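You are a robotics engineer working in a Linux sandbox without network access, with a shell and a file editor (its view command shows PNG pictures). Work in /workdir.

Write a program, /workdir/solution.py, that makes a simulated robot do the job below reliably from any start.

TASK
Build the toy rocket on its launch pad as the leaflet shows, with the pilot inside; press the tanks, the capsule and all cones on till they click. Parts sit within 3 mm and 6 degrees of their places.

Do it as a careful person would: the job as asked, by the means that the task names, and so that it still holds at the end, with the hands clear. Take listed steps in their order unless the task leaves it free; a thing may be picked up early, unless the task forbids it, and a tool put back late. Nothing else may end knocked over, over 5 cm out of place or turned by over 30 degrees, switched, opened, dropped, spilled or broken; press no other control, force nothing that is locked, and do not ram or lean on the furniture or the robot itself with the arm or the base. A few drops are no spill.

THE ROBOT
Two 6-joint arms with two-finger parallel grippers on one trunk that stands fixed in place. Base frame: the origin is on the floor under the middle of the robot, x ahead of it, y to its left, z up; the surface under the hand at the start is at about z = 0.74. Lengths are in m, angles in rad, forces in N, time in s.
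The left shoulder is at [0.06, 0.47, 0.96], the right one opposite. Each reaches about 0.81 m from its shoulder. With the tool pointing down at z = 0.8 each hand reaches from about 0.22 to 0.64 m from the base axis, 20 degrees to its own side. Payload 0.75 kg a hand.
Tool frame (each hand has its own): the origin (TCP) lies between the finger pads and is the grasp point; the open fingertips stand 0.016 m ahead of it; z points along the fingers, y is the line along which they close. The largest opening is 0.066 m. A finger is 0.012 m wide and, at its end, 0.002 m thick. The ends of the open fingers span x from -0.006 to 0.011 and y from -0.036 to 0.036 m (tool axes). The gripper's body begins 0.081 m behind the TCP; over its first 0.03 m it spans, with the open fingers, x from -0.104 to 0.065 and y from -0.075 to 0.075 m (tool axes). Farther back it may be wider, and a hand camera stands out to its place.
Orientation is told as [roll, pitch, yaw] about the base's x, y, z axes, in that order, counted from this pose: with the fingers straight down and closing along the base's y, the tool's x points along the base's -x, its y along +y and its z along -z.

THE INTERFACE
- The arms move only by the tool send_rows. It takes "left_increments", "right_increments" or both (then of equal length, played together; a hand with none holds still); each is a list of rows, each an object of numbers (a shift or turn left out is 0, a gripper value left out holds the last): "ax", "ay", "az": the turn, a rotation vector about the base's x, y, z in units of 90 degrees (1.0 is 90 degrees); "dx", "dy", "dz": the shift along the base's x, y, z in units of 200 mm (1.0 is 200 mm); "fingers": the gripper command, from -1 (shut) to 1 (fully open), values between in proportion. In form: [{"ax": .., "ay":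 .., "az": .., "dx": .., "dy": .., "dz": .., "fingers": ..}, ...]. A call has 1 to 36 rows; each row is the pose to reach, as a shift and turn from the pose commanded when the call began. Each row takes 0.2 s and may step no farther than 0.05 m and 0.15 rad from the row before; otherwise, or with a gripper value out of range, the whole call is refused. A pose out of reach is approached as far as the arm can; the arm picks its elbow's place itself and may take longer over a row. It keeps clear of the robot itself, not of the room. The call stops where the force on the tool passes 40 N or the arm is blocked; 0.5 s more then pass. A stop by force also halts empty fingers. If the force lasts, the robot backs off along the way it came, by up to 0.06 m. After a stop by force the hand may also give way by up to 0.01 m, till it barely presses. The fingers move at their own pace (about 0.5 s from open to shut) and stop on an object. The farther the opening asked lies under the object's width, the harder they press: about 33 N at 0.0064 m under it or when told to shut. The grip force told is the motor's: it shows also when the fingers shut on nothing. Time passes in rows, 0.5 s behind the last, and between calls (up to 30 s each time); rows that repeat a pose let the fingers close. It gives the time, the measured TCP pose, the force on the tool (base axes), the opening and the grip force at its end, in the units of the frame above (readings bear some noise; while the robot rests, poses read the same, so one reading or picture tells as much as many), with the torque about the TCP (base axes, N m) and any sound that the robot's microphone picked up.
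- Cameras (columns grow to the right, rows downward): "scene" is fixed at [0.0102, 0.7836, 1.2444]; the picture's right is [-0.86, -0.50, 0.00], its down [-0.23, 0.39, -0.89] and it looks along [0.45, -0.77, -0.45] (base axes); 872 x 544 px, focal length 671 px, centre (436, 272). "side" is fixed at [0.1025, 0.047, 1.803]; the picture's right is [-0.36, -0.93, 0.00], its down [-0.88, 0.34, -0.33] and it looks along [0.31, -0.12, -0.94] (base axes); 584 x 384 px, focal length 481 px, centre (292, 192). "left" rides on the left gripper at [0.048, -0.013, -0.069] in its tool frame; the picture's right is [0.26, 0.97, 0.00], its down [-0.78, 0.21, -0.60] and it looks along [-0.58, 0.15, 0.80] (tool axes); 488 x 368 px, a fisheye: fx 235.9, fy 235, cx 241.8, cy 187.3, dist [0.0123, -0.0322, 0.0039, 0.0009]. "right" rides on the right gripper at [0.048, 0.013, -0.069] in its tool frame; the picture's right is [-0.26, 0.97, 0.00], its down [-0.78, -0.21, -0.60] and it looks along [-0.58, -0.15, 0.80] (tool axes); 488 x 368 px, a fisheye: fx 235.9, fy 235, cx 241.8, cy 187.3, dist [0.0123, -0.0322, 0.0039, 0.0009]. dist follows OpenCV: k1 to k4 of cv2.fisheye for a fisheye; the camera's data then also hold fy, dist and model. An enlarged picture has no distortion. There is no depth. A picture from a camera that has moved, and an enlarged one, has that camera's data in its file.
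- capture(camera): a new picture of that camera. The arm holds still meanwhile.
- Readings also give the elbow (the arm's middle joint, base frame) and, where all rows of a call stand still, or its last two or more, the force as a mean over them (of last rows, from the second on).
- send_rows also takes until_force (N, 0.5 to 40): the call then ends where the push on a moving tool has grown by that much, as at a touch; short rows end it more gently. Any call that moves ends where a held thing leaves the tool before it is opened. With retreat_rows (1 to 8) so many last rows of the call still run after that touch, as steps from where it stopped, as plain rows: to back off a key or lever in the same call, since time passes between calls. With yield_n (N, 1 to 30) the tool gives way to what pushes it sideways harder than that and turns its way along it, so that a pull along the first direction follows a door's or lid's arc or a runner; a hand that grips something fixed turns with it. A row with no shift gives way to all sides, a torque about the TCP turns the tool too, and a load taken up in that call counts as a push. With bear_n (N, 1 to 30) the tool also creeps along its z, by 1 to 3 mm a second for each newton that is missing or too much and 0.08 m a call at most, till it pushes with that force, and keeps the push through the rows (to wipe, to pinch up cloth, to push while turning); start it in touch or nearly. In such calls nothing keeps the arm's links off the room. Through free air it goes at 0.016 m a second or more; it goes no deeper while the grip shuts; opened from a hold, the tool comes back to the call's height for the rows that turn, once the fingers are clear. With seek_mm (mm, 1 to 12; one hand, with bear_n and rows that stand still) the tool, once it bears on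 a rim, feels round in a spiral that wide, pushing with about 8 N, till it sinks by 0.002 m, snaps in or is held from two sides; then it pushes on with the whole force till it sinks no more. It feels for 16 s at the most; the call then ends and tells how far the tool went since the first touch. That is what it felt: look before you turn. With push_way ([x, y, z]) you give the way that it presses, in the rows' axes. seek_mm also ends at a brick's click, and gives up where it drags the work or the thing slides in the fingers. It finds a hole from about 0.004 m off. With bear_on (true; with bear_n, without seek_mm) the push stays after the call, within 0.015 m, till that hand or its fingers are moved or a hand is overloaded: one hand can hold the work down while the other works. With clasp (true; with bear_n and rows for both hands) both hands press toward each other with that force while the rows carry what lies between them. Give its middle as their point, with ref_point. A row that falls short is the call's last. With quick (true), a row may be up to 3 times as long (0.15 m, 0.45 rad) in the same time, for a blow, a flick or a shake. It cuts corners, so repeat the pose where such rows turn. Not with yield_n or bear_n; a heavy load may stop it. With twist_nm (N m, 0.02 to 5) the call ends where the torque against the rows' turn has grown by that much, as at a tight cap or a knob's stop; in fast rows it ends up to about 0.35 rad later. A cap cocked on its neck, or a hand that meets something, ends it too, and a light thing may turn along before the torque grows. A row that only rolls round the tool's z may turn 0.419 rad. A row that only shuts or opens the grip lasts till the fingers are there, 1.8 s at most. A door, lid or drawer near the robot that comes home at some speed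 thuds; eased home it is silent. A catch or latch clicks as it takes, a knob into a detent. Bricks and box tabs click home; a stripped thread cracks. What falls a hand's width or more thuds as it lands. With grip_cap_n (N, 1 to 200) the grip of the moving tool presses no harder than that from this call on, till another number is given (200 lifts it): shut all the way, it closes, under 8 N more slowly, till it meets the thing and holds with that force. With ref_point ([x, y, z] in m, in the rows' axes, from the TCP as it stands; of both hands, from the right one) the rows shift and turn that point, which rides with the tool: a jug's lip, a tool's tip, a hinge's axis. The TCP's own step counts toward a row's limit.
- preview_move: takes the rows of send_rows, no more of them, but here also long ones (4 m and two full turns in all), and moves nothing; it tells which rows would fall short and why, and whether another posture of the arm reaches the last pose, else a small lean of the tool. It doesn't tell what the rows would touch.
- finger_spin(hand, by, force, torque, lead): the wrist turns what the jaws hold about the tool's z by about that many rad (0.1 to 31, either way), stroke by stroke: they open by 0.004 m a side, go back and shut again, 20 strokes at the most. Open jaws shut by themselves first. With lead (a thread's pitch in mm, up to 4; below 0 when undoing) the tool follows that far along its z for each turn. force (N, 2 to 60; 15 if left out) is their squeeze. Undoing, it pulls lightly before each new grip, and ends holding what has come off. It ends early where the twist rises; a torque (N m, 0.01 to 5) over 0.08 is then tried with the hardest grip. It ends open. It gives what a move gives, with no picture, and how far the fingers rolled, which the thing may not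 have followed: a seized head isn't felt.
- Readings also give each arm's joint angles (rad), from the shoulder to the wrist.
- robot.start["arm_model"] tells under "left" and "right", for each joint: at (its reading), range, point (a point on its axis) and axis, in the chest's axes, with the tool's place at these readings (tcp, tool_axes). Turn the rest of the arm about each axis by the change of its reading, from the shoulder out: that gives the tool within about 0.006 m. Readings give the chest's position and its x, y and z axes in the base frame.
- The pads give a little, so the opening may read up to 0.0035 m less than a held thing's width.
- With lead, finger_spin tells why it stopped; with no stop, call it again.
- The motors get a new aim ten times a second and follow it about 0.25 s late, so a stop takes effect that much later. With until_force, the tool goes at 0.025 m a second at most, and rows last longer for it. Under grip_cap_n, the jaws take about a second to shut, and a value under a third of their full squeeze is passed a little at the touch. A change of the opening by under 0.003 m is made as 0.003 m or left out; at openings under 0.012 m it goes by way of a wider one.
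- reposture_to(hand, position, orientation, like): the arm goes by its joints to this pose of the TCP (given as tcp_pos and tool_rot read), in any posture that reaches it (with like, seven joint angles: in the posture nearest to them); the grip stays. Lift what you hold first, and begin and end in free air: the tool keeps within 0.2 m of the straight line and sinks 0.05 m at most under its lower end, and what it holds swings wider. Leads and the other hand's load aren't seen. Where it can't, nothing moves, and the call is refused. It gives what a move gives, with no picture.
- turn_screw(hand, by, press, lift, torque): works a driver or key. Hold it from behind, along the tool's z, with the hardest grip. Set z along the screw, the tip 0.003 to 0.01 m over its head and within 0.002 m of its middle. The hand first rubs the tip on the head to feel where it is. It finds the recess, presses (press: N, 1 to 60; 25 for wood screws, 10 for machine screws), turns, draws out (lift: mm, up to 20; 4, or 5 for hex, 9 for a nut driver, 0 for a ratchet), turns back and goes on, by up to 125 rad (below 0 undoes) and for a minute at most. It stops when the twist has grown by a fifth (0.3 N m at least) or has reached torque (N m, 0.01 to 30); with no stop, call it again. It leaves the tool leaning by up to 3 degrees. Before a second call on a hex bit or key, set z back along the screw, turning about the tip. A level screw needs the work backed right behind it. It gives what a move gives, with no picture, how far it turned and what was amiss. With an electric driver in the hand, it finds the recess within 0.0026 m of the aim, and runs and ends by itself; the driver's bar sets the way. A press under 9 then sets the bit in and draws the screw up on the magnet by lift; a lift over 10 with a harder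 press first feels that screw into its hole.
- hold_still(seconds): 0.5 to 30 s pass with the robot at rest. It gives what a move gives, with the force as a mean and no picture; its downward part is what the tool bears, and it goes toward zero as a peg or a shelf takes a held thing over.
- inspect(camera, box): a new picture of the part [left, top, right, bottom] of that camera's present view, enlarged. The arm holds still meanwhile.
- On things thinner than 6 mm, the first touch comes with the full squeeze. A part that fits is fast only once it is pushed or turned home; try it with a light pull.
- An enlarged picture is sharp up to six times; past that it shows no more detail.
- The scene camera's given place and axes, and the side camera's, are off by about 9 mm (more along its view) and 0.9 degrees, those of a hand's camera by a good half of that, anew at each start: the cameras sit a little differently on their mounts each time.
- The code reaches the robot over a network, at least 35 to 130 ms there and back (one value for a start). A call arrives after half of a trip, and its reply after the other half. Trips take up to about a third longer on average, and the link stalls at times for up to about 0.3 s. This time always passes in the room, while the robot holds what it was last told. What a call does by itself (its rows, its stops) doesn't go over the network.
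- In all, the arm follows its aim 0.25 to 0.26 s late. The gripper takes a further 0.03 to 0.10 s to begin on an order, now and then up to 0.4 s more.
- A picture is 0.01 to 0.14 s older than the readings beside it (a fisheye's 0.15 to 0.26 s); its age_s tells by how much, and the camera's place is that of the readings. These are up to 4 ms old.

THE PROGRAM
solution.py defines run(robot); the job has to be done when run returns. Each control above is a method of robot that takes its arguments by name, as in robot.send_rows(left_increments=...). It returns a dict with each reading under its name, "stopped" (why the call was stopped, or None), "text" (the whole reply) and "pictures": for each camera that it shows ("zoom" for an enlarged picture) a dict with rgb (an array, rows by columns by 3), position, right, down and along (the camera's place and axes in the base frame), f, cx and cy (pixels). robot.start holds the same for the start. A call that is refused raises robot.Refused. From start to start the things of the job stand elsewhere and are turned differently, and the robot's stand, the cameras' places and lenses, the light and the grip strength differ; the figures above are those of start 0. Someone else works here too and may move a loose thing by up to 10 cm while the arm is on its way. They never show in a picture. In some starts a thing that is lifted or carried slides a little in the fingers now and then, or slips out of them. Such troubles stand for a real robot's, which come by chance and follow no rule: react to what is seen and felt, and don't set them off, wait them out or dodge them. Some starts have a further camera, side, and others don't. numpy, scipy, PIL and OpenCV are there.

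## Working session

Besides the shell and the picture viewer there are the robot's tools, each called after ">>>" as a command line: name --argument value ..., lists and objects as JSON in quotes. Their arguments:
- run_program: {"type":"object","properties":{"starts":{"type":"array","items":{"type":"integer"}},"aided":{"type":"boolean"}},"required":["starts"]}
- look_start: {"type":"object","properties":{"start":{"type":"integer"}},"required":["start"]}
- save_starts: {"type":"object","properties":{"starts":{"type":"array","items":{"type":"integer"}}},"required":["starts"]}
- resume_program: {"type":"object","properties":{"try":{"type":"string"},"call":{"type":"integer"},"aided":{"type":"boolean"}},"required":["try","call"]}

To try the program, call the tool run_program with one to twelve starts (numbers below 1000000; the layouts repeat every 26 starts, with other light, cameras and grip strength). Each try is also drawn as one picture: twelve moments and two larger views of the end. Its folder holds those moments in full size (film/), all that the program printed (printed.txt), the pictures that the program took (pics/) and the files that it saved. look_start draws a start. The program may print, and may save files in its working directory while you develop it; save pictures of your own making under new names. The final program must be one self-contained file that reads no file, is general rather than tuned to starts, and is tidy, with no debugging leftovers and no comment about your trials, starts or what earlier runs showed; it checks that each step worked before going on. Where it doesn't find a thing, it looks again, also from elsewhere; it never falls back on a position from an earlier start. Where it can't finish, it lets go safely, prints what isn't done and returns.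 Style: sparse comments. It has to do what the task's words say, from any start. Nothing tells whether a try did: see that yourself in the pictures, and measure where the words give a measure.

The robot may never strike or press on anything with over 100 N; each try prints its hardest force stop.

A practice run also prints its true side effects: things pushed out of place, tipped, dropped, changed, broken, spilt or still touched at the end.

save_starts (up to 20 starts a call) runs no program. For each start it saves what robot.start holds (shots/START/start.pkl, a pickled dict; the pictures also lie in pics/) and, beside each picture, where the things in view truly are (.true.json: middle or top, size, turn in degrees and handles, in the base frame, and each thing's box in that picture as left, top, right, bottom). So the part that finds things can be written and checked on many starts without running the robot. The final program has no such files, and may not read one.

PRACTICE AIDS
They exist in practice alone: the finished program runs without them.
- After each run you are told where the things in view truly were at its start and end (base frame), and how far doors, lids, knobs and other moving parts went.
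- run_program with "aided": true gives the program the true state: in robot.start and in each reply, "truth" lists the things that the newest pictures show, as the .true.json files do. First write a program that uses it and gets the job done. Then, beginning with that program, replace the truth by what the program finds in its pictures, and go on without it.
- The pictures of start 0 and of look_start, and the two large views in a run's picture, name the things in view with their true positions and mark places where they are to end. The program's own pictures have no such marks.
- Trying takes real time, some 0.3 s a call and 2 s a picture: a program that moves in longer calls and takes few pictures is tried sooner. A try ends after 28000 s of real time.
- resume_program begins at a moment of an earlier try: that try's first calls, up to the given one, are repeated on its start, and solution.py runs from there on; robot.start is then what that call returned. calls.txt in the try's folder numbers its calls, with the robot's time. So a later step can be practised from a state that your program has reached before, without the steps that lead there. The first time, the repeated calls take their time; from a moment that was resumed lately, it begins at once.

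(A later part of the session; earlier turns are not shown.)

```bash
cd /workdir; cat src/h_job.py
```

```text
# ---------------------------------------------------------------- the job

STATION = np.array([0.39, -0.02])
BENCH_HEIGHT, STAND_HEIGHT, TABLE_LENGTH = 0.125, 0.14, 1.02
TABLE_VIEWS = ((-0.10, 0.10, 0.95, 15, -20), (-0.14, 0.32, 0.99, 5, 0), (-0.02, 0.38, 0.98, 15, -65),
               (-0.06, 0.22, 0.98, 10, 45))


class Part:
    def __init__(self, kind, T, side=None):
        self.kind, self.shape, self.T, self.side = kind, kind.shape, T, side
        self.arm = self.by = self.taken = self.hold = self.gripped = self.bound = self.seat = None
        self.snaps, self.misses, self.lost, self.grasps, self.awkward = 0, 0, 0, [], False

    def clicked(self):
        return self.arm.snaps > self.snaps

    def middle(self):
        return apply(self.T, self.shape.middle)

    def doubt(self, shift, tilt):
        return spread(self.T, shift, tilt, 0.01 if self.kind.round else tilt)


class Job:
    def __init__(self, robot):
        self.arms = {side: Arm(robot, side) for side in ("left", "right")}
        self.floor, self.wall = np.full(Survey.SIZE, TABLE), -np.inf
        self.pad, self.origin, self.free = None, None, None
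        self.loose, self.fixtures, self.built, self.marks = [], [], [], []

    # ---- the scene

    def rocket(self):
        return Shape(Placed(SHAPES["pad"], np.eye(4)), *(Placed(kind.shape, T) for kind, T in self.built))

    def bodies(self, without=None):
        parts = [(p.shape, p.T) for p in self.loose if p is not without and p.hold is None]
        return parts + ([] if self.pad is None or without is self.pad else [(self.rocket(), self.pad.T)])

    def terrain(self, without=None):
        return Terrain(self.floor, self.wall, self.bodies(without) + self.fixtures)

    def neighbours(self, part):
        return [(s, T) for s, T in self.bodies(part) if norm(T[:2, 3] - part.T[:2, 3]) < 0.13]

    def over(self, arm, goal, part=None):
        """Two poses that lead the hand and what it holds over everything to above the goal."""
        here = arm.tool()
        hang = 0.02
        if part is not None and part.hold is not None:
            hang = max(hang, *(T[2, 3] - corners(part.shape, T @ part.hold)[:, 2].min() for T in (here, goal)))
        z = self.terrain().highest(here[:3, 3], goal[:3, 3], 0.11) + hang + 0.04
        return [shifted(T, max(z - T[2, 3], 0.0) * UP) for T in (here, goal)]

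    def park(self, arm):
        home = pointing([0.3, 0.33 * arm.sign, 1.03], 10 * DEG, 0)
        if norm(gap(home, arm.tool())[:3]) > 0.05:
            arm.move(*self.over(arm, home), home, width=OPEN)
        if arm.adrift:
            arm.reset(arm.joints(home))

    def other(self, arm):
        return self.arms["left" if arm.side == "right" else "right"]

    def use(self, arm):
        """This arm, with the other one out of its way."""
        self.park(self.other(arm))
        return arm

    # ---- finding things

    def tour(self, arm, middle):
        """Pictures of this arm's half of the table, and enlarged ones of the pad where it shows."""
        views, zooms = [], []
        for x, y, z, tilt, yaw in TABLE_VIEWS:
            T = pointing([middle[0] + x, middle[1] + y * arm.sign, z], tilt * DEG, yaw * DEG * arm.sign)
            arm.move(*self.over(arm, T), width=OPEN)
            self.glance(arm, views, zooms)
        return views, zooms

    def glance(self, arm, views, zooms):
        views.append(arm.look())
        guess = spot_pad(views[-1])
        if guess is not None and not self.built:
            zooms.append((arm.look(corners(SHAPES["pad"], guess), 15), guess))
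        return guess

    def explore(self):
        """Looks over the table with both hands and calibrates the arms on the pad."""
        views, zooms = {}, []
        for arm in self.arms.values():
            arm.reset(arm.joints(pointing([0.3, 0.33 * arm.sign, 1.03], 10 * DEG, 0)))
        for arm in self.arms.values():
            views[arm], guess = [], None
            for x, y in ((0.36, 0.14), (0.42, 0.05), (0.3, 0.05)):
                arm.move(pointing([x, y * arm.sign, 1.02], 8 * DEG, -10 * DEG * arm.sign), width=OPEN)
                arm.gain = arm.gain * balance(arm.look())
                guess = self.glance(arm, views[arm], zooms)
                if guess is not None:
                    break
            if guess is None:
                raise Trouble("the launch pad is not in sight")
            more = self.tour(arm, guess[:3, 3])
            views[arm] += more[0]
            zooms += more[1]
            self.park(arm)
            find_fingers(arm, views[arm])
        self.sight_pad(zooms)
        for arm in views:
            views[arm] = [arm.placed(view) for view in views[arm]]
        self.map_floor(Survey(sum(views.values(), [])))
        for arm in views:
            self.search(arm, views[arm], [kind for kind in KINDS.values() if kind.side == arm.side])
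        self.fixtures = [(HOLDER, p.T) for p in self.loose if p.kind.name == "fin"]

    def sight_pad(self, zooms):
        fits = [(view, turned_pad(view.arm.placed(view), guess)) for view, guess in zooms]
        fits = [(view, ways) for view, ways in fits if max(f.score for f in ways) > 0.55 and ways[0].count > 120]
        if len({view.arm for view, _ in fits}) < 2:
            raise Trouble("the launch pad does not show clearly")

        def like(ways, T):
            return max(ways, key=lambda f: abs(f.T[:3, 0] @ T[:3, 0]))

        T = max((f.T for f in max(fits, key=lambda v: v[1][0].score * v[1][0].count)[1]),
                key=lambda T: sum(like(ways, T).score for _, ways in fits))
        mark = Landmark(T)
        for view, ways in fits:
            found = like(ways, T)
            if found.T[:3, 0] @ T[:3, 0] < 0:
                found.T = found.T @ spun(np.pi)
            mark.add(view, found)
        self.marks = [mark]
        calibrate(list(self.arms.values()), self.marks)
        if np.mean(np.array(mark.misses()) < 0.004) < 0.6:
            raise Trouble("the views of the launch pad do not agree")
        self.pad = Part(KINDS["pad"], mark.T)
        self.origin = mark.T[:3, 3]

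    def map_floor(self, survey):
        """Marks the boards, their pegs, the leaflet and the furniture, and where the table is bare."""
        wood, grey = (survey.tinted(colour, TABLE + 0.005) for colour in (WOOD, WHITE))
        boards = cv2.morphologyEx((wood > 0.5).astype(np.uint8), cv2.MORPH_OPEN, disc(0.006))
        boards = cv2.morphologyEx(boards, cv2.MORPH_CLOSE, disc(0.024)) > 0
        X, Y, _ = np.moveaxis(Survey.grid(0.0), -1, 0)
        x, y = X - self.origin[0], Y - self.origin[1]
        notch = find_notch(grey, (np.abs(x - 0.12) < 0.15) & (np.abs(y - 0.43) < 0.12))
        bench = BENCH_HEIGHT * ((X > notch[0] - 0.006) & (Y > notch[1] - 0.003))
        leaflet = np.clip(2 * (x - 0.115), 0, 0.26) * (np.abs(y) < 0.25)
        pegs = boards * (0.006 + 0.006 * (grey > 0.75))
        self.floor = TABLE + np.maximum.reduce([pegs, leaflet, bench, STAND_HEIGHT * (X < 0.17)])
        self.wall = notch[1] - TABLE_LENGTH
        self.free = (self.floor <= TABLE) & ((grey > 0.4) | (np.hypot(x, y) < 0.1))

    def wanted(self, kind):
        """How many parts of this kind are not on the rocket yet."""
        return len(dict(STEPS)[kind.name]) - sum(k is kind for k, _ in self.built)

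    def candidates(self, survey, kind, count, region, again):
        """Scored poses for so many parts of a kind; on a second look also for parts that have fallen over."""
        def scored(T):
            doubt = Part(kind, T).doubt(0.005, 0.12)
            fits = [fit(view, kind.shape, T, doubt, (), (5, 4, 3)) for view in survey.views]
            return sum(f.score * f.count for f in fits) / (sum(f.count for f in fits) + 10), T

        hits = [scored(T) for T in survey.find(kind.shape, kind.colour, kind.stances, region, count + 3)]
        if again and sum(score > 0.6 for score, _ in hits) < count:
            seeds = [T for _, T in hits[:count]] + survey.find(kind.shape, kind.colour, kind.fallen, region, count + 1)
            fallen = [scored(tumbled(survey.sights, kind.shape, T)) for T in seeds]
            print("     fallen", [(round(s, 2), apply(T, kind.shape.middle).round(3), round(lean(T) / DEG)) for s, T in hits + fallen])  # dbg
            hits += [(score - 0.04, T) for score, T in fallen]
        return hits

    def search(self, arm, views, kinds, again=False):
        """Finds the parts of these kinds that are not known, and shares the likely spots out among them."""
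        self.loose = [p for p in self.loose if not p.lost]
        for view in views if again else ():
            view.colours[covered(view, self.bodies())] = 0
        survey, grid = Survey(views), Survey.grid(0.0)
        x, y, _ = np.moveaxis(grid - self.origin, -1, 0)
        region = (np.abs(x + 0.04) < 0.25) & (np.abs(y * arm.sign - 0.29) < 0.27 + 0.06 * again)
        region &= self.floor < TABLE + 0.1
        for part, radius in [(self.pad, 0.075)] + [(p, 0.02) for p in self.loose]:
            region &= np.linalg.norm((grid - part.middle())[..., :2], axis=-1) > radius
        kinds = [k for k in kinds for _ in range(self.wanted(k) - sum(p.kind is k for p in self.loose))]
        hits = [(score, Part(kind, T, arm.side)) for kind in dict.fromkeys(kinds)
                for score, T in self.candidates(survey, kind, kinds.count(kind), region, again)]
        spots = []
        for score, part in sorted(hits, key=lambda h: -h[0]):
            spot = next((s for at, s in spots if norm((at - part.middle())[:2]) < 0.025), None)
            if spot is None:
                spots.append((part.middle(), spot := {}))
            spot.setdefault(part.kind, (score, part))
        table = np.reshape([spot.get(kind, [0])[0] for kind in kinds for _, spot in spots], (len(kinds), len(spots)))
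        for i, j in zip(*linear_sum_assignment(-table ** 2)):
            if table[i, j] > 0.45:
                part = spots[j][1][kinds[i]][1]
                fits = [Fit(part.shape, part.T, survey.sights, part.T, part.doubt(0.005, tilt), (5, 4, 3))
                        for tilt in (0.005, 0.12)]
                part.T = max(fits, key=lambda f: f.score - 0.03 * (lean(f.T) > 2 * DEG)).T
                self.loose.append(part)

    def known(self, kind):
        """The parts of this kind, after another look over the table if one has got lost or none is known."""
        first = self.arms[kind.side]
        for arm in (first, self.other(first), None):
            parts = [p for p in self.loose if p.kind is kind]
            if parts and not any(p.lost for p in parts):
                return parts
            if arm is not None:
                kinds = [k for k in KINDS.values() if k is kind or k.side == arm.side]
                self.search(arm, self.tour(self.use(arm), self.origin)[0], kinds, True)
        raise Trouble(f"no {kind.name} is in sight")

    def sight(self, arm, part, reach):
        """Looks closely at a part that rests within reach of its known place."""
        shape = self.rocket() if part is self.pad else part.shape
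        around = corners(shape, part.T)
        view = arm.look(np.vstack([around + d for d in np.r_[np.eye(3), -np.eye(3)] * reach]))
        others = self.neighbours(part) + [self.other(arm).hand()]
        still = spread(part.T, reach / 2, 0.01, 0.01 if part.kind.round else 5 * reach)
        found = locate(view, shape, part.T, reach, still, others)
        if found.score < 0.7:
            turns = ([0.3 * level(a) for a in np.arange(6) * np.pi / 3] if part.kind.round
                     else [a * UP for a in (-0.35, -0.17, 0.17, 0.35)])
            guesses = [part.T] + [turned(part.T, turn, shape.middle) for turn in turns if reach > 0.005]
            other = max((locate(view, shape, T, reach, part.doubt(reach, 0.15), others, 1) for T in guesses),
                        key=lambda f: f.score)
            found = other if other.score > found.score + 0.04 else found
        sunk = part.T[2, 3] - found.T[2, 3]
        if abs(sunk) > 0.006:
            other = locate(view, shape, shifted(found.T, sunk * UP), 0.003, still, others, 1)
            found = max(found, other, key=lambda f: f.score - 5 * abs(part.T[2, 3] - f.T[2, 3]))
        print(f"     sight {part.kind.name} {found.score:.2f} {(gap(found.T, part.T)*U6).round(1)}")  # dbg
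        if found.score < (0.45 if reach > 0.005 else 0.33):
            part.lost += 1
            raise Trouble(f"the {part.kind.name} is not where it was")
        part.T, part.lost = found.T, 0

    # ---- taking

    def take(self, arm, part, by, plan):
        """Grips a part by a hold. plan() gives the grasp for the part's present pose."""
        grasp = plan()
        for attempt in range(4):
            above = shifted(part.T @ grasp, (by.over + 0.025) * UP)
            far = norm(gap(above, arm.tool()) * [1, 1, 0, 0.05, 0.05, 0.05]) > 0.02
            arm.settle(above, self.over(arm, above) if far else (), width=by.opening)
            self.sight(arm, part, 0.008 if attempt else 0.025)
            grasp = grasp if attempt else plan()
            miss = gap(shifted(part.T @ grasp, (by.over + 0.025) * UP), arm.tool())
            if norm(miss[:3]) < 0.005 and norm(miss[3:]) < 5 * DEG:
                break
        part.grasps.append(grasp)
        for attempt in range(4):
            arm.settle(by.reach(part.T, grasp))
            self.sight(arm, part, 0.004)
            miss = inv(by.reach(part.T, grasp)) @ arm.tool()
            if np.abs(apply(miss, FINGERTIP) - FINGERTIP).max() < 0.0018:
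                break
        taken = arm.tool()
        arm.grip(0.0)
        print(f"     width {arm.width*1e3:.1f} of {by.width*1e3:.0f}")  # dbg
        if abs(arm.width + 0.0015 - by.width) > min(0.005, by.width / 2):
            arm.grip(by.opening)
            raise Trouble(f"the fingers did not close on the {by.name}")
        hold = inv(taken) @ part.T
        part.hold = part.gripped = shifted(hold, [0, -apply(hold, by.grip)[1], 0])
        part.arm, part.by, part.taken, part.snaps = arm, by, taken, arm.snaps

    def let_go(self, arm, part):
        """Eases off, opens the fingers and draws them up."""
        arm.play([arm.q + 0.5 * arm.lag])
        arm.grip(min(OPEN, part.by.width + 0.014))
        part.hold = None
        arm.rise(part.by.over + 0.022)

    def hand_over(self, part, place):
        """Holds a part out to the other hand, which takes it in the way it goes on."""
        giver, taker, opening = self.use(part.arm), self.other(part.arm), part.by.opening
        part.T = giver.tool() @ part.hold
        self.sight(giver, part, 0.008)
        part.hold = inv(giver.tool()) @ part.T
        grasp, meeting = best_meeting(giver, taker, part, self.pad.T @ place, self.terrain())
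        offer = meeting @ inv(part.hold)
        up, over = self.over(giver, offer, part)
        giver.move(shifted(up, max(over[2, 3] - up[2, 3], 0) * UP), over, offer)
        part.T = giver.tool() @ part.hold
        taker.move(shifted(part.T @ grasp, (part.kind.over + 0.07) * UP))
< truncated lines 293-376 >
...5)
        for first in (True, False):
            behind = [(rocket, pad.T)]
            held = fit(view, part.shape, arm.tool() @ part.gripped, part.doubt(0.002, 0.02), behind, (6, 3), part.T)
            if first:
                held = self.slide(view, part, held, behind, unsure)
            part.T = held.T
            before = [(part.shape, part.T)]
            base = fit(view, rocket, pad.T, pad.doubt(0.003, 0.015), before, (24, 12, 6, 3) if first else (6, 3))
            hidden = base.count < 25 and (inv(pad.T @ place) @ part.T)[2, 3] > part.kind.entry + 0.025
            if first and not hidden and (unsure or base.score < 0.5):
                moved = locate(view, rocket, pad.T, 0.018, pad.doubt(0.012, 0.02), before)
                base = moved if moved.score > base.score - 0.02 * unsure else base
            pad.T = pad.T if hidden else base.T
        print(f"       {held.score:.2f} {base.score:.2f} {(gap(inv(pad.T @ place) @ part.T, np.eye(4))*U6).round(1)} {arm.force}")  # dbg
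        pad.lost = base.score < 0.35 and not hidden
        part.lost = (part.lost + 1) * (held.score < 0.35)
        if part.lost or pad.lost:
            raise Trouble(f"the {part.kind.name} and the rocket do not show as they should")
        part.hold = inv(arm.tool()) @ part.T
        return inv(pad.T @ place) @ part.T

    def line_up(self, arm, part, place, first):
        """Brings the held part just over its seat; after repeated misses it aims a little to one side or another."""
        kind = part.kind
        aside = 0.008 * unit(place[:3, 3] * [1, 1, 0]) * (kind.name == "booster")
        stages = [raised(shifted(place, aside), kind.entry + 0.016)]
        over_top = self.rocket().corners[:, 2].max() - stages[0][2, 3]
        if first and over_top > 0:
            stages.insert(0, raised(stages[0], over_top + 0.02))
        for k, stage in enumerate(stages):
            goal = self.pad.T @ stage @ inv(part.hold)
            arm.settle(goal, self.over(arm, goal, part) if first and not k else ())
            self.compare(arm, part, place, True)
        place = place @ pose(None, 0.0009 * level(2.4 * part.misses) * (part.misses > 1))
        for attempt in range(8):
            arm.settle(self.pad.T @ raised(place, kind.entry + 0.005) @ inv(part.hold))
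            miss = self.compare(arm, part, place)
            if norm(miss[:2, 3]) < 0.0006 + 0.00015 * attempt and norm(rvec(miss[:3, :3])) < (1 + 0.3 * attempt) * DEG:
                break
        return miss[2, 3]

    def lower(self, arm, part, place, height, goal):
        """Lowers the held part to under the goal height, working it past whatever it catches on."""
        down = -self.pad.T[:3, 2]
        for attempt in range(3):
            if attempt:
                print("     wiggle")  # dbg
                arm.wiggle(apply(part.T, part.kind.grip), down)
            else:
                arm.sink((height - max(goal - 0.004, -0.001)) * down)
            height = self.compare(arm, part, place, attempt > 0)[2, 3]
            if height < goal or part.clicked():
                break
        return height

    def press(self, arm, part):
        """Pushes the held part down ever harder till it clicks."""
        touch, point, down = arm.q + arm.lag, part.T[:3, 3], -self.pad.T[:3, 2]
        for force in (10, 16, 22, 27, 31):
            if part.clicked():
                break
            arm.push(touch, point, force * down)
            print(f"     push {force} {arm.force}")  # dbg
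        arm.play([(arm.aim + arm.q) / 2, arm.q, arm.q])

    def put_on(self, arm, part, place):
        kind = part.kind
        part.bound = place = place @ spun(best_seat(arm, kind, self.pad.T @ place, part.hold, self.terrain())[1])
        for attempt in range(3):
            height = self.line_up(arm, part, place, not attempt)
            print("     enter")  # dbg
            height = self.lower(arm, part, place, height, kind.entry - 0.003)
            if height < kind.entry - 0.003:
                print("     down")  # dbg
                height = self.lower(arm, part, place, height, kind.drop)
            if height < max(kind.drop + 0.002, kind.entry - (0.006 if attempt else 0.02)):
                break
            arm.rise(max(kind.entry + 0.012 - height, 0.01))
            part.misses += 1
        else:
            raise Trouble(f"the {kind.name} does not go in")
        part.seat = place
        if kind.click:
            self.press(arm, part)
        if kind.click and not part.clicked():
            arm.wiggle(part.T[:3, 3], -self.pad.T[:3, 2])
            self.press(arm, part)
        self.let_go(arm, part)

    def check(self, arm, part):
        """Looks, if need be from several sides, how far above its seat a part that was let go has come to rest."""
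        rocket, pad, place = self.rocket(), self.pad, part.seat
        for side in (0, 0.6, -0.6):
            way = heading(pad.T[:3, 3] - arm.chain.shoulder) + side
            top = apply(pad.T @ place, part.kind.top * UP)
            spot = pointing(top - 0.045 * level(way), 30 * DEG, way)
            spot[2, 3] = z = max(top[2], self.terrain().highest(top, spot[:3, 3] - 0.05 * level(way), 0.06)) + 0.04
            arm.move(shifted(arm.tool(), max(z + 0.02 - arm.tool()[2, 3], 0) * UP), spot)
            view = arm.look(self.around(part, place), 15)
            base = locate(view, rocket, pad.T, 0.008, pad.doubt(0.008, 0.02), [(part.shape, pad.T @ place)])
            if base.score < 0.35:
                continue
            pad.T, T = base.T, base.T @ place
            sliding = spread(T, 0.0003, 0.012, 0.008 if part.kind.round else 0.05)
            sliding[:3, :3] -= 0.999 * np.outer(T[:3, 2], T[:3, 2]) * sliding[0, 0]
            found = max((fit(view, part.shape, raised(T, z), sliding, [(rocket, base.T)], (10, 5, 3))
                         for z in np.arange(0, part.kind.entry + 0.001, 0.004)), key=lambda f: f.score)
            print(f"     check {(gap(inv(T)@found.T,np.eye(4))*U6).round(1)} {base.score:.2f} {found.score:.2f}")  # dbg
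            if found.score > 0.35:
                part.T = found.T
                return (inv(T) @ found.T)[2, 3]
        if base.score < 0.35:
            pad.lost = True
            raise Trouble("the rocket is not where it was")
        part.seat, part.lost = None, True
        raise Trouble(f"the {part.kind.name} is not on the rocket")

    def facing(self, arm, T):
        """The angle by which the x axis of a pose on the pad points past this arm's shoulder."""
        return abs(wrap(heading(arm.chain.shoulder - self.pad.T[:3, 3]) - heading(T[:3, 0])))

    def handiest(self, arm, seats):
        return min(seats, key=lambda seat: self.facing(arm, self.pad.T @ seat))

    def present(self, arm, kind, seats, best, leeway):
        """Turns the pad, if need be, till one of these seats, or better two, face the arm within its reach."""
        grasps = [kind.grasp(30 * DEG, way) for way in kind.ways]
        firsts = [min((strain(arm, p.T @ G, self.wall) for p in self.loose if p.kind is kind), default=0) for G in grasps]

        def putting(place):
            costs = [strain(arm, raised(place @ spun(yaw), kind.entry) @ G, self.wall) + first - min(firsts)
                     for G, first in zip(grasps, firsts) for yaw in kind.yaws]
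            askew = abs(self.facing(arm, place) - best) / leeway
            return min(costs) + 2 * askew ** 2 + 100 * (askew > 1)

        def cost(turn):
            first, *rest = sorted(putting(self.pad.T @ spun(turn) @ seat) for seat in seats)
            return first + sum(min(second, 6) for second in rest[:1]) + 6 * (turn != 0) + 0.05 * abs(turn)

        turns = [0.0] + [sign * a * DEG for a in range(12, 181, 6) for sign in (-1, 1)]
        print(f"     present {cost(0.0):.1f} {min(map(cost, turns)):.1f} {min(turns, key=cost)/DEG:.0f}")  # dbg
        self.move_pad(self.pad.T @ spun(min(turns, key=cost)), 2 * np.pi)

    def spare_hold(self, part):
        """The hold for a fallen part that is better taken for the other hand than in the usual way, else None."""
        if lean(part.T) < 25 * DEG:
            return None
        arm, kind, terrain = self.arms[part.side], part.kind, self.terrain(part)
        usual = min(taking(arm, kind, part.T, G, terrain, part.grasps) for _, row in kind.grasps() for G in row)
        cost, by, _ = best_spare(arm, kind, SPARE_HOLDS.get(kind.name, [kind]), part.T, terrain, part.grasps)
        print(f"     spare {cost:.1f} {by.width} usual {usual:.1f} {part.T[:3].round(3).tolist()}")  # dbg
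        return by if cost + 5 < usual else None

    def pick(self, kind, seats):
        """Takes up the handiest part of this kind, with the pad turned to suit the arm that is to put it on."""
        def plan(part):
            arm = self.arms[part.side]
            place = self.pad.T @ self.handiest(arm, seats)
            return best_grasp(arm, kind, part.T, place, self.terrain(part), part.grasps)

        def spare_plan():
            return best_spare(arm, kind, [spare], part.T, self.terrain(part), part.grasps)[2]

        part = min(self.known(kind), key=lambda p: plan(p)[0] + 30 * lean(p.T) if norm(gap(p.T, self.pad.T)[:2]) > 0.06 else 0)
        arm, spare = self.arms[part.side], self.spare_hold(part)
        if kind.name == "fin":
            self.present(self.other(arm) if spare else arm, kind, seats, 0.0, 60 * DEG)
        if kind.name == "fuel":
            self.present(self.arms["right"], KINDS["yoke"], dict(STEPS)["yoke"], 90 * DEG, 40 * DEG)
        self.take(self.use(arm), part, spare or kind, spare_plan if spare else lambda: plan(part)[1])
        part.awkward = spare is not None
        arm.rise(0.035)
        return part

    def fetch(self, kind, seats):
        """Takes a part of this kind, unless one is in the hand, and puts it on the handiest free seat."""
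        seats = [T for T in seats if not any(k is kind and norm((T - S)[:3, 3]) < MM for k, S in self.built)]
        part = self.held() or self.pick(kind, seats)
        if part.awkward:
            self.hand_over(part, self.handiest(self.other(part.arm), seats))
        self.put_on(self.use(part.arm), part, self.handiest(part.arm, seats))
        return part

    def add(self, kind, seats):
        part = next((p for p in self.loose if p.seat is not None), None) or self.fetch(kind, seats)
        height, place = self.check(part.arm, part), part.seat
        part.seat = None
        if not (part.clicked() if kind.click else height < 0.004):
            raise Trouble(f"the {kind.name} is not home")
        self.loose.remove(part)
        self.built.append((kind, place))

    # ---- trouble

    def held(self):
        return next((p for p in self.loose if p.hold is not None), None)

    def find_pad(self, arm):
        """Looks for the pad from above, wherever it has got to."""
        rocket, pad = self.rocket(), self.pad
        for x, y in ((-0.12, 0.06), (-0.06, 0.14), (-0.14, -0.02)):
            spot = pointing([pad.T[0, 3] + x, pad.T[1, 3] + y * arm.sign, 1.0], 15 * DEG, -35 * DEG * arm.sign)
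            arm.move(*self.over(arm, spot, self.held()))
            guess = spot_pad(arm.look())
            if guess is None:
                continue
            guess = upright(guess[:3, 3], heading(pad.T[:3, 0]))
            view = arm.look(corners(rocket, guess), 25)
            guesses = [guess @ spun(a * DEG) for a in range(-90, 90, 15)]
            found = max((locate(view, rocket, T, 0.02, spread(T, 0.02, 0.03, 0.15), (), 1) for T in guesses),
                        key=lambda f: f.score)
            print(f"     pad found {found.score:.2f} {(gap(found.T, pad.T)*U6).round()}")  # dbg
            if found.score > 0.45:
                pad.T, pad.lost = found.T, False
                return
        raise Trouble("the launch pad is not in sight")

    def recover(self):
        """Gets the hands clear and finds out what they still hold."""
        part = self.held()
        if self.pad is not None and self.pad.hold is not None:
            self.pad.T, self.pad.lost = self.pad.arm.tool() @ self.pad.hold, True
            self.pad.arm.grip(min(OPEN, self.pad.by.width + 0.014))
            self.pad.hold = None
        if part is not None and (part.seat is not None or part.kind.click and part.clicked()):
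            part.seat = part.bound
            self.let_go(part.arm, part)
        elif part is not None:
            part.arm.grip(0.0)
            if part.arm.width < 0.001:
                part.hold, part.lost = None, True
                part.arm.grip(part.by.opening)
        for arm in self.arms.values():
            if arm.tool()[2, 3] < 1.0:
                arm.move(self.over(arm, arm.tool(), self.held())[0])
            if arm.adrift:
                arm.reset(arm.aim)
        if self.pad is not None and self.pad.lost:
            self.find_pad(min(self.arms.values(), key=lambda a: norm(gap(a.tool(), self.pad.T)[:2])))
        if self.held() is not None and part.lost > 1:
            self.set_down(part)

    def persist(self, step, *arguments):
        """Does a step, and after trouble does it again."""
        for attempt in range(6):
            try:
                if attempt:
                    self.recover()
                return step(*arguments)
            except Trouble as trouble:
                print(f"Trouble: {trouble}.")
                last = trouble
        raise last

    def set_down(self, part):
        """Puts a held part on a bare spot of the table, the way it was taken."""
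        arm = self.use(part.arm)
        room = cv2.erode((self.free & (self.terrain().height <= TABLE + 0.001)).astype(np.uint8), disc(0.045)) > 0
        spots = Survey.grid(TABLE)[room]
        spot = spots[np.linalg.norm(spots[:, :2] - [0.38, 0.2 * arm.sign], axis=1).argmin()]
        part.T = shifted(resting(part.shape, (part.taken @ part.hold)[:3, :3]), spot + 0.002 * UP)
        goal = part.T @ inv(part.hold)
        arm.settle(goal, self.over(arm, goal, part))
        self.let_go(arm, part)

    def leave(self):
        """Lets go of what is still held and takes both hands away."""
        if self.held() is not None:
            self.set_down(self.held())
        for arm in self.arms.values():
            self.park(arm)


def run(robot):
    job, undone = Job(robot), []
    try:
        job.persist(job.explore)
        job.persist(job.move_pad, job.station(), np.pi)
        for name, seats in STEPS:
            for _ in seats:
                job.persist(job.add, KINDS[name], seats)
    except Trouble as trouble:
        missing = [name for name, _ in STEPS if job.wanted(KINDS[name])]
        undone.append(f"{trouble}; still to go on: {', '.join(missing)}")
    try:
        job.persist(job.leave)
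    except Trouble as trouble:
        undone.append(f"the hands may not be clear, as {trouble}")
    print("Not done: " + "; ".join(undone) + "." if undone else "The rocket is built.")
```

```bash
cd /workdir; sed -n 288,380p src/h_job.py
```

```text
        offer = meeting @ inv(part.hold)
        up, over = self.over(giver, offer, part)
        giver.move(shifted(up, max(over[2, 3] - up[2, 3], 0) * UP), over, offer)
        part.T = giver.tool() @ part.hold
        taker.move(shifted(part.T @ grasp, (part.kind.over + 0.07) * UP))
        try:
            self.take(taker, part, part.kind, lambda: grasp)
        except Trouble:
            taker.rise(0.07)
            raise
        part.awkward = False
        giver.grip(opening)
        giver.move(raised(giver.tool(giver.aim), -0.07))

    # ---- the pad

    def station(self):
        """The bare spot where both arms can work best, with the pegs across the right arm's way."""
        room = self.free & (self.terrain(self.pad).height <= TABLE + 0.001)
        room = cv2.erode(room.astype(np.uint8), disc(0.084)) > 0
        room[Survey.index(self.pad.T[:3, 3])] = True
        spots = Survey.grid(TABLE)[room]
        spot = spots[np.linalg.norm(spots[:, :2] - STATION, axis=1).argmin()]
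        return upright(spot, heading(self.arms["right"].chain.shoulder - spot) + np.pi / 2)

    def plan_move(self, way, turn):
        """The arm, hold, grasp and path that take the pad easiest and farthest by this way and turn."""
        pad, whole, terrain, options = self.pad, self.terrain(), self.terrain(self.pad), []
        kinds = [TAIL_ON_PAD] if self.built else [KINDS["pad"], ROUND_POST]
        for arm, kind in itertools.product(self.arms.values(), kinds):
            points = hand_points(kind.opening)
            grasps = [kind.grasp(tilt * DEG, w) for tilt in range(10, 55, 8) for w in kind.ways]
            firsts = [effort(arm, pad.T @ grasp, 0.04, whole, points) + 6 * (kind is ROUND_POST) for grasp in grasps]
            for k in np.argsort(firsts)[:24]:
                for s, t in itertools.product((1, 0.5) if norm(way) > 0.04 else (1,), (1, 0.5, 0.25, 0)):
                    if t == 0 and norm(way) < 0.04:
                        continue
                    path = [shifted(pad.T, f * s * way) @ spun(f * t * turn) for f in np.arange(1, 7) / 6]
                    cost = max(effort(arm, T @ grasps[k], 0.04, terrain, points) for T in path[1::2])
                    left = 60 * (1 - s) * norm(way) + 3 * (1 - t) * abs(turn) + 3 * (s * t < 1)
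                    options.append((firsts[k] + cost + left, arm, kind, grasps[k], path))
        print(f"     move {min(o[0] for o in options):.1f} {way.round(3)} {turn/DEG:.0f} {min(options, key=lambda o: o[0])[2].width:.3f}")  # dbg
        return min(options, key=lambda o: o[0])[1:]

    def move_pad(self, goal, period):
        """Brings the pad to a pose, by as many grips of its post or of the tail as that takes."""
        pad = self.pad
        for _ in range(8):
            way = (goal[:3, 3] - pad.T[:3, 3]) * [1, 1, 0]
            turn = wrap(heading(goal[:3, 0]) - heading(pad.T[:3, 0]), period)
            if norm(way) < (0.03 if self.built else 0.02) and abs(turn) < 9 * DEG:
                return
            arm, by, grasp, path = self.plan_move(way, turn)
            self.take(self.use(arm), pad, by, lambda: grasp)
            lift = self.terrain(pad).highest(pad.T[:3, 3], path[-1][:3, 3], 0.075) - TABLE + 0.035
            lift = 0.006 if self.built else min(lift, 0.07)
            carried = [shifted(T, lift * UP) @ inv(pad.hold) for T in (pad.T, *path)]
            if not self.built:
                arm.rise(lift - 0.01)
            arm.move(*carried, shifted(carried[-1], -(lift + 0.004) * UP))
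            pad.T = arm.tool() @ pad.hold
            pad.T = upright([*pad.T[:2, 3], path[-1][2, 3]], heading(pad.T[:3, 0]))
            self.let_go(arm, pad)
            self.sight(arm, pad, 0.02)
        raise Trouble("the launch pad does not get to its place")

    # ---- putting on

    def around(self, part, place):
        """Points that span a part on its seat and what lies under it."""
        return apply(self.pad.T @ place, np.vstack([part.shape.corners, np.array(square(35, -25)) * MM]))

    def slide(self, view, part, held, behind, unsure):
        """The fit of a held part that allows for its having slid in the fingers, if that is clearly better."""
        loose, tool = part.doubt(0.006, 0.15), part.arm.tool()
        across = unit(np.cross(tool[:3, 1], UP))
        shifts = [(x * across - z * UP) * MM for x in (-5, 0, 5) for z in range(0, 17, 4)]
        slid = bettered(view, part.shape, part.T, held, shifts, loose, behind) if unsure else held
        slid = max(slid, locate(view, part.shape, slid.T, 0.008, loose, behind), key=lambda f: f.score)
        if slid.score < held.score + 0.03:
            return held
        part.gripped = inv(tool) @ slid.T
        return slid

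    def compare(self, arm, part, place, unsure=False):
        """Fits the held part and the rocket in one picture; gives the part's pose in the frame of its seat."""
        rocket, pad = self.rocket(), self.pad
        part.T = arm.tool() @ part.hold
        view = arm.look(np.vstack([corners(part.shape, part.T), self.around(part, place)]), 15)
        for first in (True, False):
            behind = [(rocket, pad.T)]
            held = fit(view, part.shape, arm.tool() @ part.gripped, part.doubt(0.002, 0.02), behind, (6, 3), part.T)
            if first:
```

```bash
cd /workdir; cat src/e_arm.py
```

```text
# ---------------------------------------------------------------- the arms

TABLE = 0.74
OPEN = 0.066
FLAW_SIZE = np.r_[[0.04] * 6, [0.006] * 3, [0.007] * 3, [0.01] * 7]
STIFFNESS = np.array([250, 255, 250, 35, 100, 8])
SAG = np.array([0, -0.022, -0.011, 0, 0, 0])
FRICTION = np.array([0.005, 0.014, 0.009, 0.002, 0.002, 0.006])
FINGERTIP = np.array([0.003, 0.0, 0.012])
USUAL_FLAWS = np.r_[np.zeros(12), 0.0, 0.02, 0.01, -0.015, -0.008, 0.0, 0.005]


class Trouble(Exception):
    """A step did not go as planned and may be tried again."""


def about_z(a):
    c, s = np.cos(a), np.sin(a)
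    return np.array([[c, -s, 0], [s, c, 0], [0, 0, 1]])


def about_y(a):
    c, s = np.cos(a), np.sin(a)
    return np.array([[c, 0, s], [0, 1, 0], [-s, 0, c]])


def pointing(p, tilt, yaw):
    """The tool at p, its fingers swung out from straight down by tilt, toward yaw."""
    return pose(about_z(yaw) @ about_y(np.pi - tilt), p)


class Chain:
    """The nominal kinematics of an arm: shoulder, elbow and a spherical wrist."""

    def __init__(self, start, side):
        model = start["arm_model"][side]
        point = np.array(model["point"])
        self.shoulder = point[1] + np.round(start["chest position"], 2)
        upper = point[3] - point[1]
        self.upper, self.fore, self.hand = norm(upper), norm(point[5] - point[3]), norm(model["tcp"] - point[5])
        self.crook = np.arctan2(upper @ np.cross(model["axis"][1], UP), upper[2]) - model["at"][1]
        self.limits = np.delete(model["range"], 2, 0)
        self.stretch = 0.98 * (self.upper + self.fore)

    def forward(self, q):
        base = about_z(q[0])
        fore = base @ about_y(q[1] + q[2])
        R = fore @ about_z(q[3]) @ about_y(q[4]) @ about_z(q[5])
        elbow = self.shoulder + self.upper * (base @ about_y(q[1] + self.crook))[:, 2]
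        return pose(R, elbow + self.fore * fore[:, 2] + self.hand * R[:, 2])

    def inverse(self, T):
        """The joints for pose T; a wrist out of reach is drawn in toward the shoulder."""
        w = T[:3, 3] - self.hand * T[:3, 2] - self.shoulder
        out = min(np.hypot(w[0], w[1]), np.sqrt(max(self.stretch ** 2 - w[2] ** 2, 0.01)))
        d, pitch = np.hypot(out, w[2]), np.arctan2(out, w[2])
        a, b = (np.arccos(np.clip((u * u + d * d - v * v) / (2 * u * d), -1, 1))
                for u, v in ((self.upper, self.fore), (self.fore, self.upper)))
        M = (about_z(heading(w)) @ about_y(pitch + b)).T @ T[:3, :3]
        return np.array([heading(w), pitch - a - self.crook, a + b + self.crook, np.arctan2(M[1, 2], M[0, 2]),
                         np.arccos(np.clip(M[2, 2], -1, 1)), np.arctan2(M[2, 1], -M[2, 0])])

    def axes(self, q):
        """The joints' axes and a point on each."""
        base = about_z(q[0])
        fore = base @ about_y(q[1] + q[2])
        roll = fore @ about_z(q[3])
        elbow = self.shoulder + self.upper * (base @ about_y(q[1] + self.crook))[:, 2]
        wrist = elbow + self.fore * fore[:, 2]
        return (np.array([UP, base[:, 1], base[:, 1], fore[:, 2], roll[:, 1], (roll @ about_y(q[4]))[:, 2]]),
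                np.array([self.shoulder, self.shoulder, elbow, wrist, wrist, wrist]))

    def bent(self, q, flaws):
        """How far the true joints lie from their readings: offsets and sag under gravity."""
        axes = self.axes(q)[0]
        x, y, _ = axes[5]
        hand = axes @ [-y, x, 0]
        upper, fore, k = np.sin(q[1] + self.crook), np.sin(q[1] + q[2]), flaws[12:]
        return flaws[:6] + [0, k[0] * upper + k[1] * fore + k[2] * hand[1], k[3] * fore + k[4] * hand[2],
                            k[5] * hand[3], k[6] * hand[4], 0]


class Arm:
    """One arm with its camera. Poses are true ones, as far as the calibration (flaws, tip) knows."""

    def __init__(self, robot, side):
        self.robot, self.side, self.sign = robot, side, 1 if side == "left" else -1
        self.chain = Chain(robot.start, side)
        self.flaws, self.tip, self.gain = USUAL_FLAWS.copy(), np.zeros(3), 1.0
        self.snaps, self.adrift = 0, True
        self.read(robot.start)
        self.aim, self.lag = self.q, np.array([-0.0055, -0.007, -0.004, -0.003, -0.002, -0.006])
        self.settled, self.last_lag = np.zeros(6), self.lag
        self.lens = View(robot.start["pictures"][side])
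        self.mount = inv(self.chain.forward(self.q)) @ self.lens.told
        self.seen_tip = apply(inv(self.mount), FINGERTIP)

    def read(self, reply):
        R = Rotation.from_euler("xyz", reply[self.side + "_tool_rot"]).as_matrix() @ about_y(np.pi)
        self.q = self.chain.inverse(pose(R, reply[self.side + "_tcp_pos"]))
        self.width = reply[self.side + "_width"]
        self.force = np.array(reply[self.side + "_ft_force"])

    def call(self, control, **arguments):
        """Sends one call and listens for parts that snap home or pop off again."""
        try:
            reply = getattr(self.robot, control)(**arguments)
        except self.robot.Refused as refusal:
            raise Trouble(f"{control} was refused: {refusal}")
        heard = " ".join(line for line in reply["text"].splitlines() if line.startswith("heard"))
        self.snaps += heard.count("snap") - heard.count("pop")
        return reply

    def tool(self, q=None):
        q = self.q if q is None else q
        return self.chain.forward(q + self.chain.bent(q, self.flaws)) @ pose(None, self.tip)

    def hand(self):
        return fingers(self.width), self.tool()

    def camera(self, q, flaws=None):
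        flaws = self.flaws if flaws is None else flaws
        return self.chain.forward(q + self.chain.bent(q, flaws)) @ nudged(self.mount, flaws[6:12])

    def tip_offset(self, flaws):
        return apply(nudged(self.mount, flaws[6:12]), self.seen_tip) - FINGERTIP

    def joints(self, T):
        true = self.chain.inverse(T @ pose(None, -self.tip))
        return true - self.chain.bent(true - self.chain.bent(true, self.flaws), self.flaws)

    def play(self, qs, width=None):
        """Commands these joint readings one after the other, in as many rows as it takes."""
        steps = [self.aim]
        for q in qs:
            last = steps[-1]
            d = gap(self.chain.forward(q), self.chain.forward(last))
            n = int(max(norm(d[:3]) / 0.04, norm(d[3:]) / 0.13, np.abs(q - last).max() / 0.2)) + 1
            steps += [last + (q - last) * (i + 1) / n for i in range(n)]
        for first in range(1, len(steps), 36):
            origin, part = self.chain.forward(self.aim), steps[first:first + 36]
            moves = [gap(self.chain.forward(q), origin) / np.repeat([0.2, np.pi / 2], 3) for q in part]
            rows = [dict(zip(("dx", "dy", "dz", "ax", "ay", "az"), map(float, m))) for m in moves]
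            if width is not None:
                rows[0]["fingers"] = float(np.clip(2 * width / OPEN - 1, -1, 1))
            reply = self.call("send_rows", **{self.side + "_increments": rows})
            self.read(reply)
            self.aim = part[-1]
            self.adrift |= "out of reach" in reply["text"]
            behind = gap(self.chain.forward(self.aim), self.chain.forward(self.q))
            if reply["stopped"] or norm(behind[:3]) > 0.09 or norm(behind[3:]) > 0.4:
                self.aim, self.adrift = self.q, True
                raise Trouble(f"the {self.side} arm {reply['stopped'] or 'does not get there'}")

    def reset(self, q):
        """Goes to q by an absolute command, so that the commanded pose is known again."""
        T = self.chain.forward(q)
        angles = Rotation.from_matrix(T[:3, :3] @ about_y(np.pi)).as_euler("xyz")
        self.read(self.call("reposture_to", hand=self.side, position=T[:3, 3].tolist(), orientation=angles.tolist()))
        self.aim, self.adrift = q, False

    def route(self, poses):
        """Joints along straight lines through these poses; the wrist turns as its joints would."""
        qs = [self.aim]
        for T in poses:
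            a, b = qs[-1], self.joints(T)
            p = self.tool(a)[:3, 3]
            d = gap(self.tool(b), self.tool(a))
            n = int(max(norm(d[:3]) / 0.033, norm(d[3:]) / 0.11, np.abs(b - a).max() / 0.11)) + 1
            for s in np.arange(1, n) / n:
                between = a + s * (b - a)
                q = self.joints(pose(self.tool(between)[:3, :3], p + s * d[:3]))
                qs.append(q if np.abs(q - between).max() < 0.6 else between)
            qs += [b, b]
        return qs[1:]

    def move(self, *poses, width=None):
        self.play(self.route(poses), width)

    def grip(self, width):
        self.play([self.aim], width)

    def run_up(self, q, side=1):
        """A posture above q from which every joint comes down to q against its friction."""
        high = q + [0.014 * side, -0.042, -0.03, 0, 0, 0]
        wrist = self.chain.axes(high)[1][5]
        R = self.chain.forward(q)[:3, :3]
        d = self.chain.inverse(pose(R, wrist + self.chain.hand * R[:, 2]))[3:] - q[3:]
        down = self.chain.inverse(shifted(self.chain.forward(q), -0.01 * UP))[3:] - q[3:]
        way = np.where(np.abs(down) > 0.002, -np.sign(down), np.where(d < 0, -1, 1))
        return np.r_[high[:3], q[3:] + way * np.maximum(way * d, 0.018)]

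    def settle(self, T, via=(), side=1, width=None):
        """Comes down to T in the way that repeats best, allowing for the lag seen before."""
        q = self.joints(T)
        up = self.run_up(q, side) - q
        way = np.r_[side, 1, 1, np.sign(up[3:])]
        again = np.abs(q - self.settled).max() < 0.08
        lag = self.last_lag if again else self.lag
        aim = q + lag * way
        lead = self.route([*via, self.tool(aim + up)])
        self.play(lead + [aim + s * up for s in (0.65, 0.35, 0.12, 0, 0)], width)
        seen = (aim - self.q) * way
        self.lag = self.lag + 0.2 * np.clip(seen - self.lag, -0.006, 0.006)
        self.settled, self.last_lag = q, lag + 0.8 * np.clip(seen - lag, -0.008, 0.008)

    def creep(self, shift, rows=3):
        """Goes on from the commanded pose by a short straight way."""
        T = self.tool(self.aim)
        self.play([self.joints(shifted(T, shift * min(k / rows, 1))) for k in range(1, rows + 2)])

    def rise(self, height):
        """Lifts the hand straight up, after taking up the joints' friction."""
        line = [self.joints(shifted(self.tool(), z * UP)) for z in np.linspace(0, height, int(height / 0.012) + 2)]
        slack = SAG + FRICTION * np.clip((line[-1] - line[0]) / 0.006, -1, 1)
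        self.play([q + slack for q in line + line[-1:]])

    def sink(self, shift):
        """Creeps on in short steps and ends early where something holds the hand back."""
        start, steps = self.tool()[:3, 3], int(norm(shift) / 0.007) + 1
        for k in range(1, steps + 1):
            self.creep(shift / steps, 2)
            if (start + shift * k / steps - self.tool()[:3, 3]) @ unit(shift) > 0.004:
                break

    def push(self, q, point, *forces):
        """From the command q, which brings a held part into touch, bears on it at a point with these forces."""
        axes, pivots = self.chain.axes(q)
        aims = [q + np.cross(axes, point - pivots) @ force / STIFFNESS for force in forces]
        self.play([(self.aim + aims[0]) / 2, *aims, aims[-1]])

    def wiggle(self, point, down):
        """Bears lightly on a held part that has caught, and leans it to all sides in turn."""
        touch = self.q + self.lag * [0, 1, 1, 0, 0, 0]
        sides = [5 * np.sin(np.pi * k / 26) ** 0.5 * level(k * np.pi / 6) for k in range(1, 26)]
        self.push(touch, point, *(5 * down + side for side in sides), 5 * down)

    def look(self, points=None, margin=10):
        """A picture, enlarged on these points if any are given. It carries the camera's pose."""
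        picture = None
        if points is not None:
            uv = self.lens.project(apply(inv(self.camera(self.q)), points))
            low, high = np.maximum(uv.min(0) - margin, 0), np.minimum(uv.max(0) + margin, self.lens.size)
            if (high - low).min() > 16 and (high - low).max() < 400:
                box = [int(v) for v in (*low, *high)]
                picture = self.call("inspect", camera=self.side, box=box)["pictures"]["zoom"]
        view = View(picture or self.call("capture", camera=self.side)["pictures"][self.side], self.gain)
        view.q = self.chain.inverse(view.told @ inv(self.mount))
        view.arm, view.width = self, self.width
        return self.placed(view)

    def placed(self, view):
        view.pose = self.camera(view.q)
        view.C = inv(view.pose)
        view.hand = (fingers(view.width), self.tool(view.q))
        return view


class Landmark:
    """The pad at one resting place, with the fits of it that the arms' cameras gave."""

    def __init__(self, T):
        self.T = upright([T[0, 3], T[1, 3], TABLE], heading(T[:3, 0]))
        self.sightings = []

    def add(self, view, found):
        R = np.kron(np.eye(2), view.C[:3, :3])
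        doubt = 4 * np.linalg.inv(R @ found.info @ R.T) + np.diag(np.repeat([0.4 * MM, 0.2 * DEG], 3) ** 2)
        self.sightings.append((view.arm, view.q, view.C @ found.T, np.linalg.cholesky(np.linalg.inv(doubt)).T))

    def misses(self):
        return [norm(gap(arm.camera(q) @ seen, self.T)[:3]) for arm, q, seen, _ in self.sightings]


def calibrate(arms, marks):
    """Fits the arms' flaws and the landmarks' places to all sightings."""
    n = len(USUAL_FLAWS) * len(arms)

    def unpack(x):
        return dict(zip(arms, x[:n].reshape(len(arms), -1))), [upright([a, b, x[n]], c) for a, b, c in
                                                               x[n + 1:].reshape(-1, 3)]

    def misfit(x):
        flaws, places = unpack(x)
        errors = [[(x[n] - TABLE) / (2 * MM)]]
        for arm in arms:
            errors += [(flaws[arm] - USUAL_FLAWS) / FLAW_SIZE, arm.tip_offset(flaws[arm]) / (1.2 * MM)]
        for mark, T in zip(marks, places):
            for arm, q, seen, weight in mark.sightings:
                e = weight @ gap(inv(arm.camera(q, flaws[arm])) @ T, seen)
                errors.append(e / (1 + e @ e / 40) ** 0.35)
        return np.concatenate(errors)

    x = np.concatenate([arm.flaws for arm in arms] + [[TABLE]] + [[*m.T[:2, 3], heading(m.T[:3, 0])] for m in marks])
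    flaws, places = unpack(least_squares(misfit, x, x_scale=0.01, max_nfev=15, ftol=1e-3).x)
    for arm in arms:
        arm.flaws, arm.tip = flaws[arm], arm.tip_offset(flaws[arm])
    for mark, T in zip(marks, places):
        mark.T = T
```

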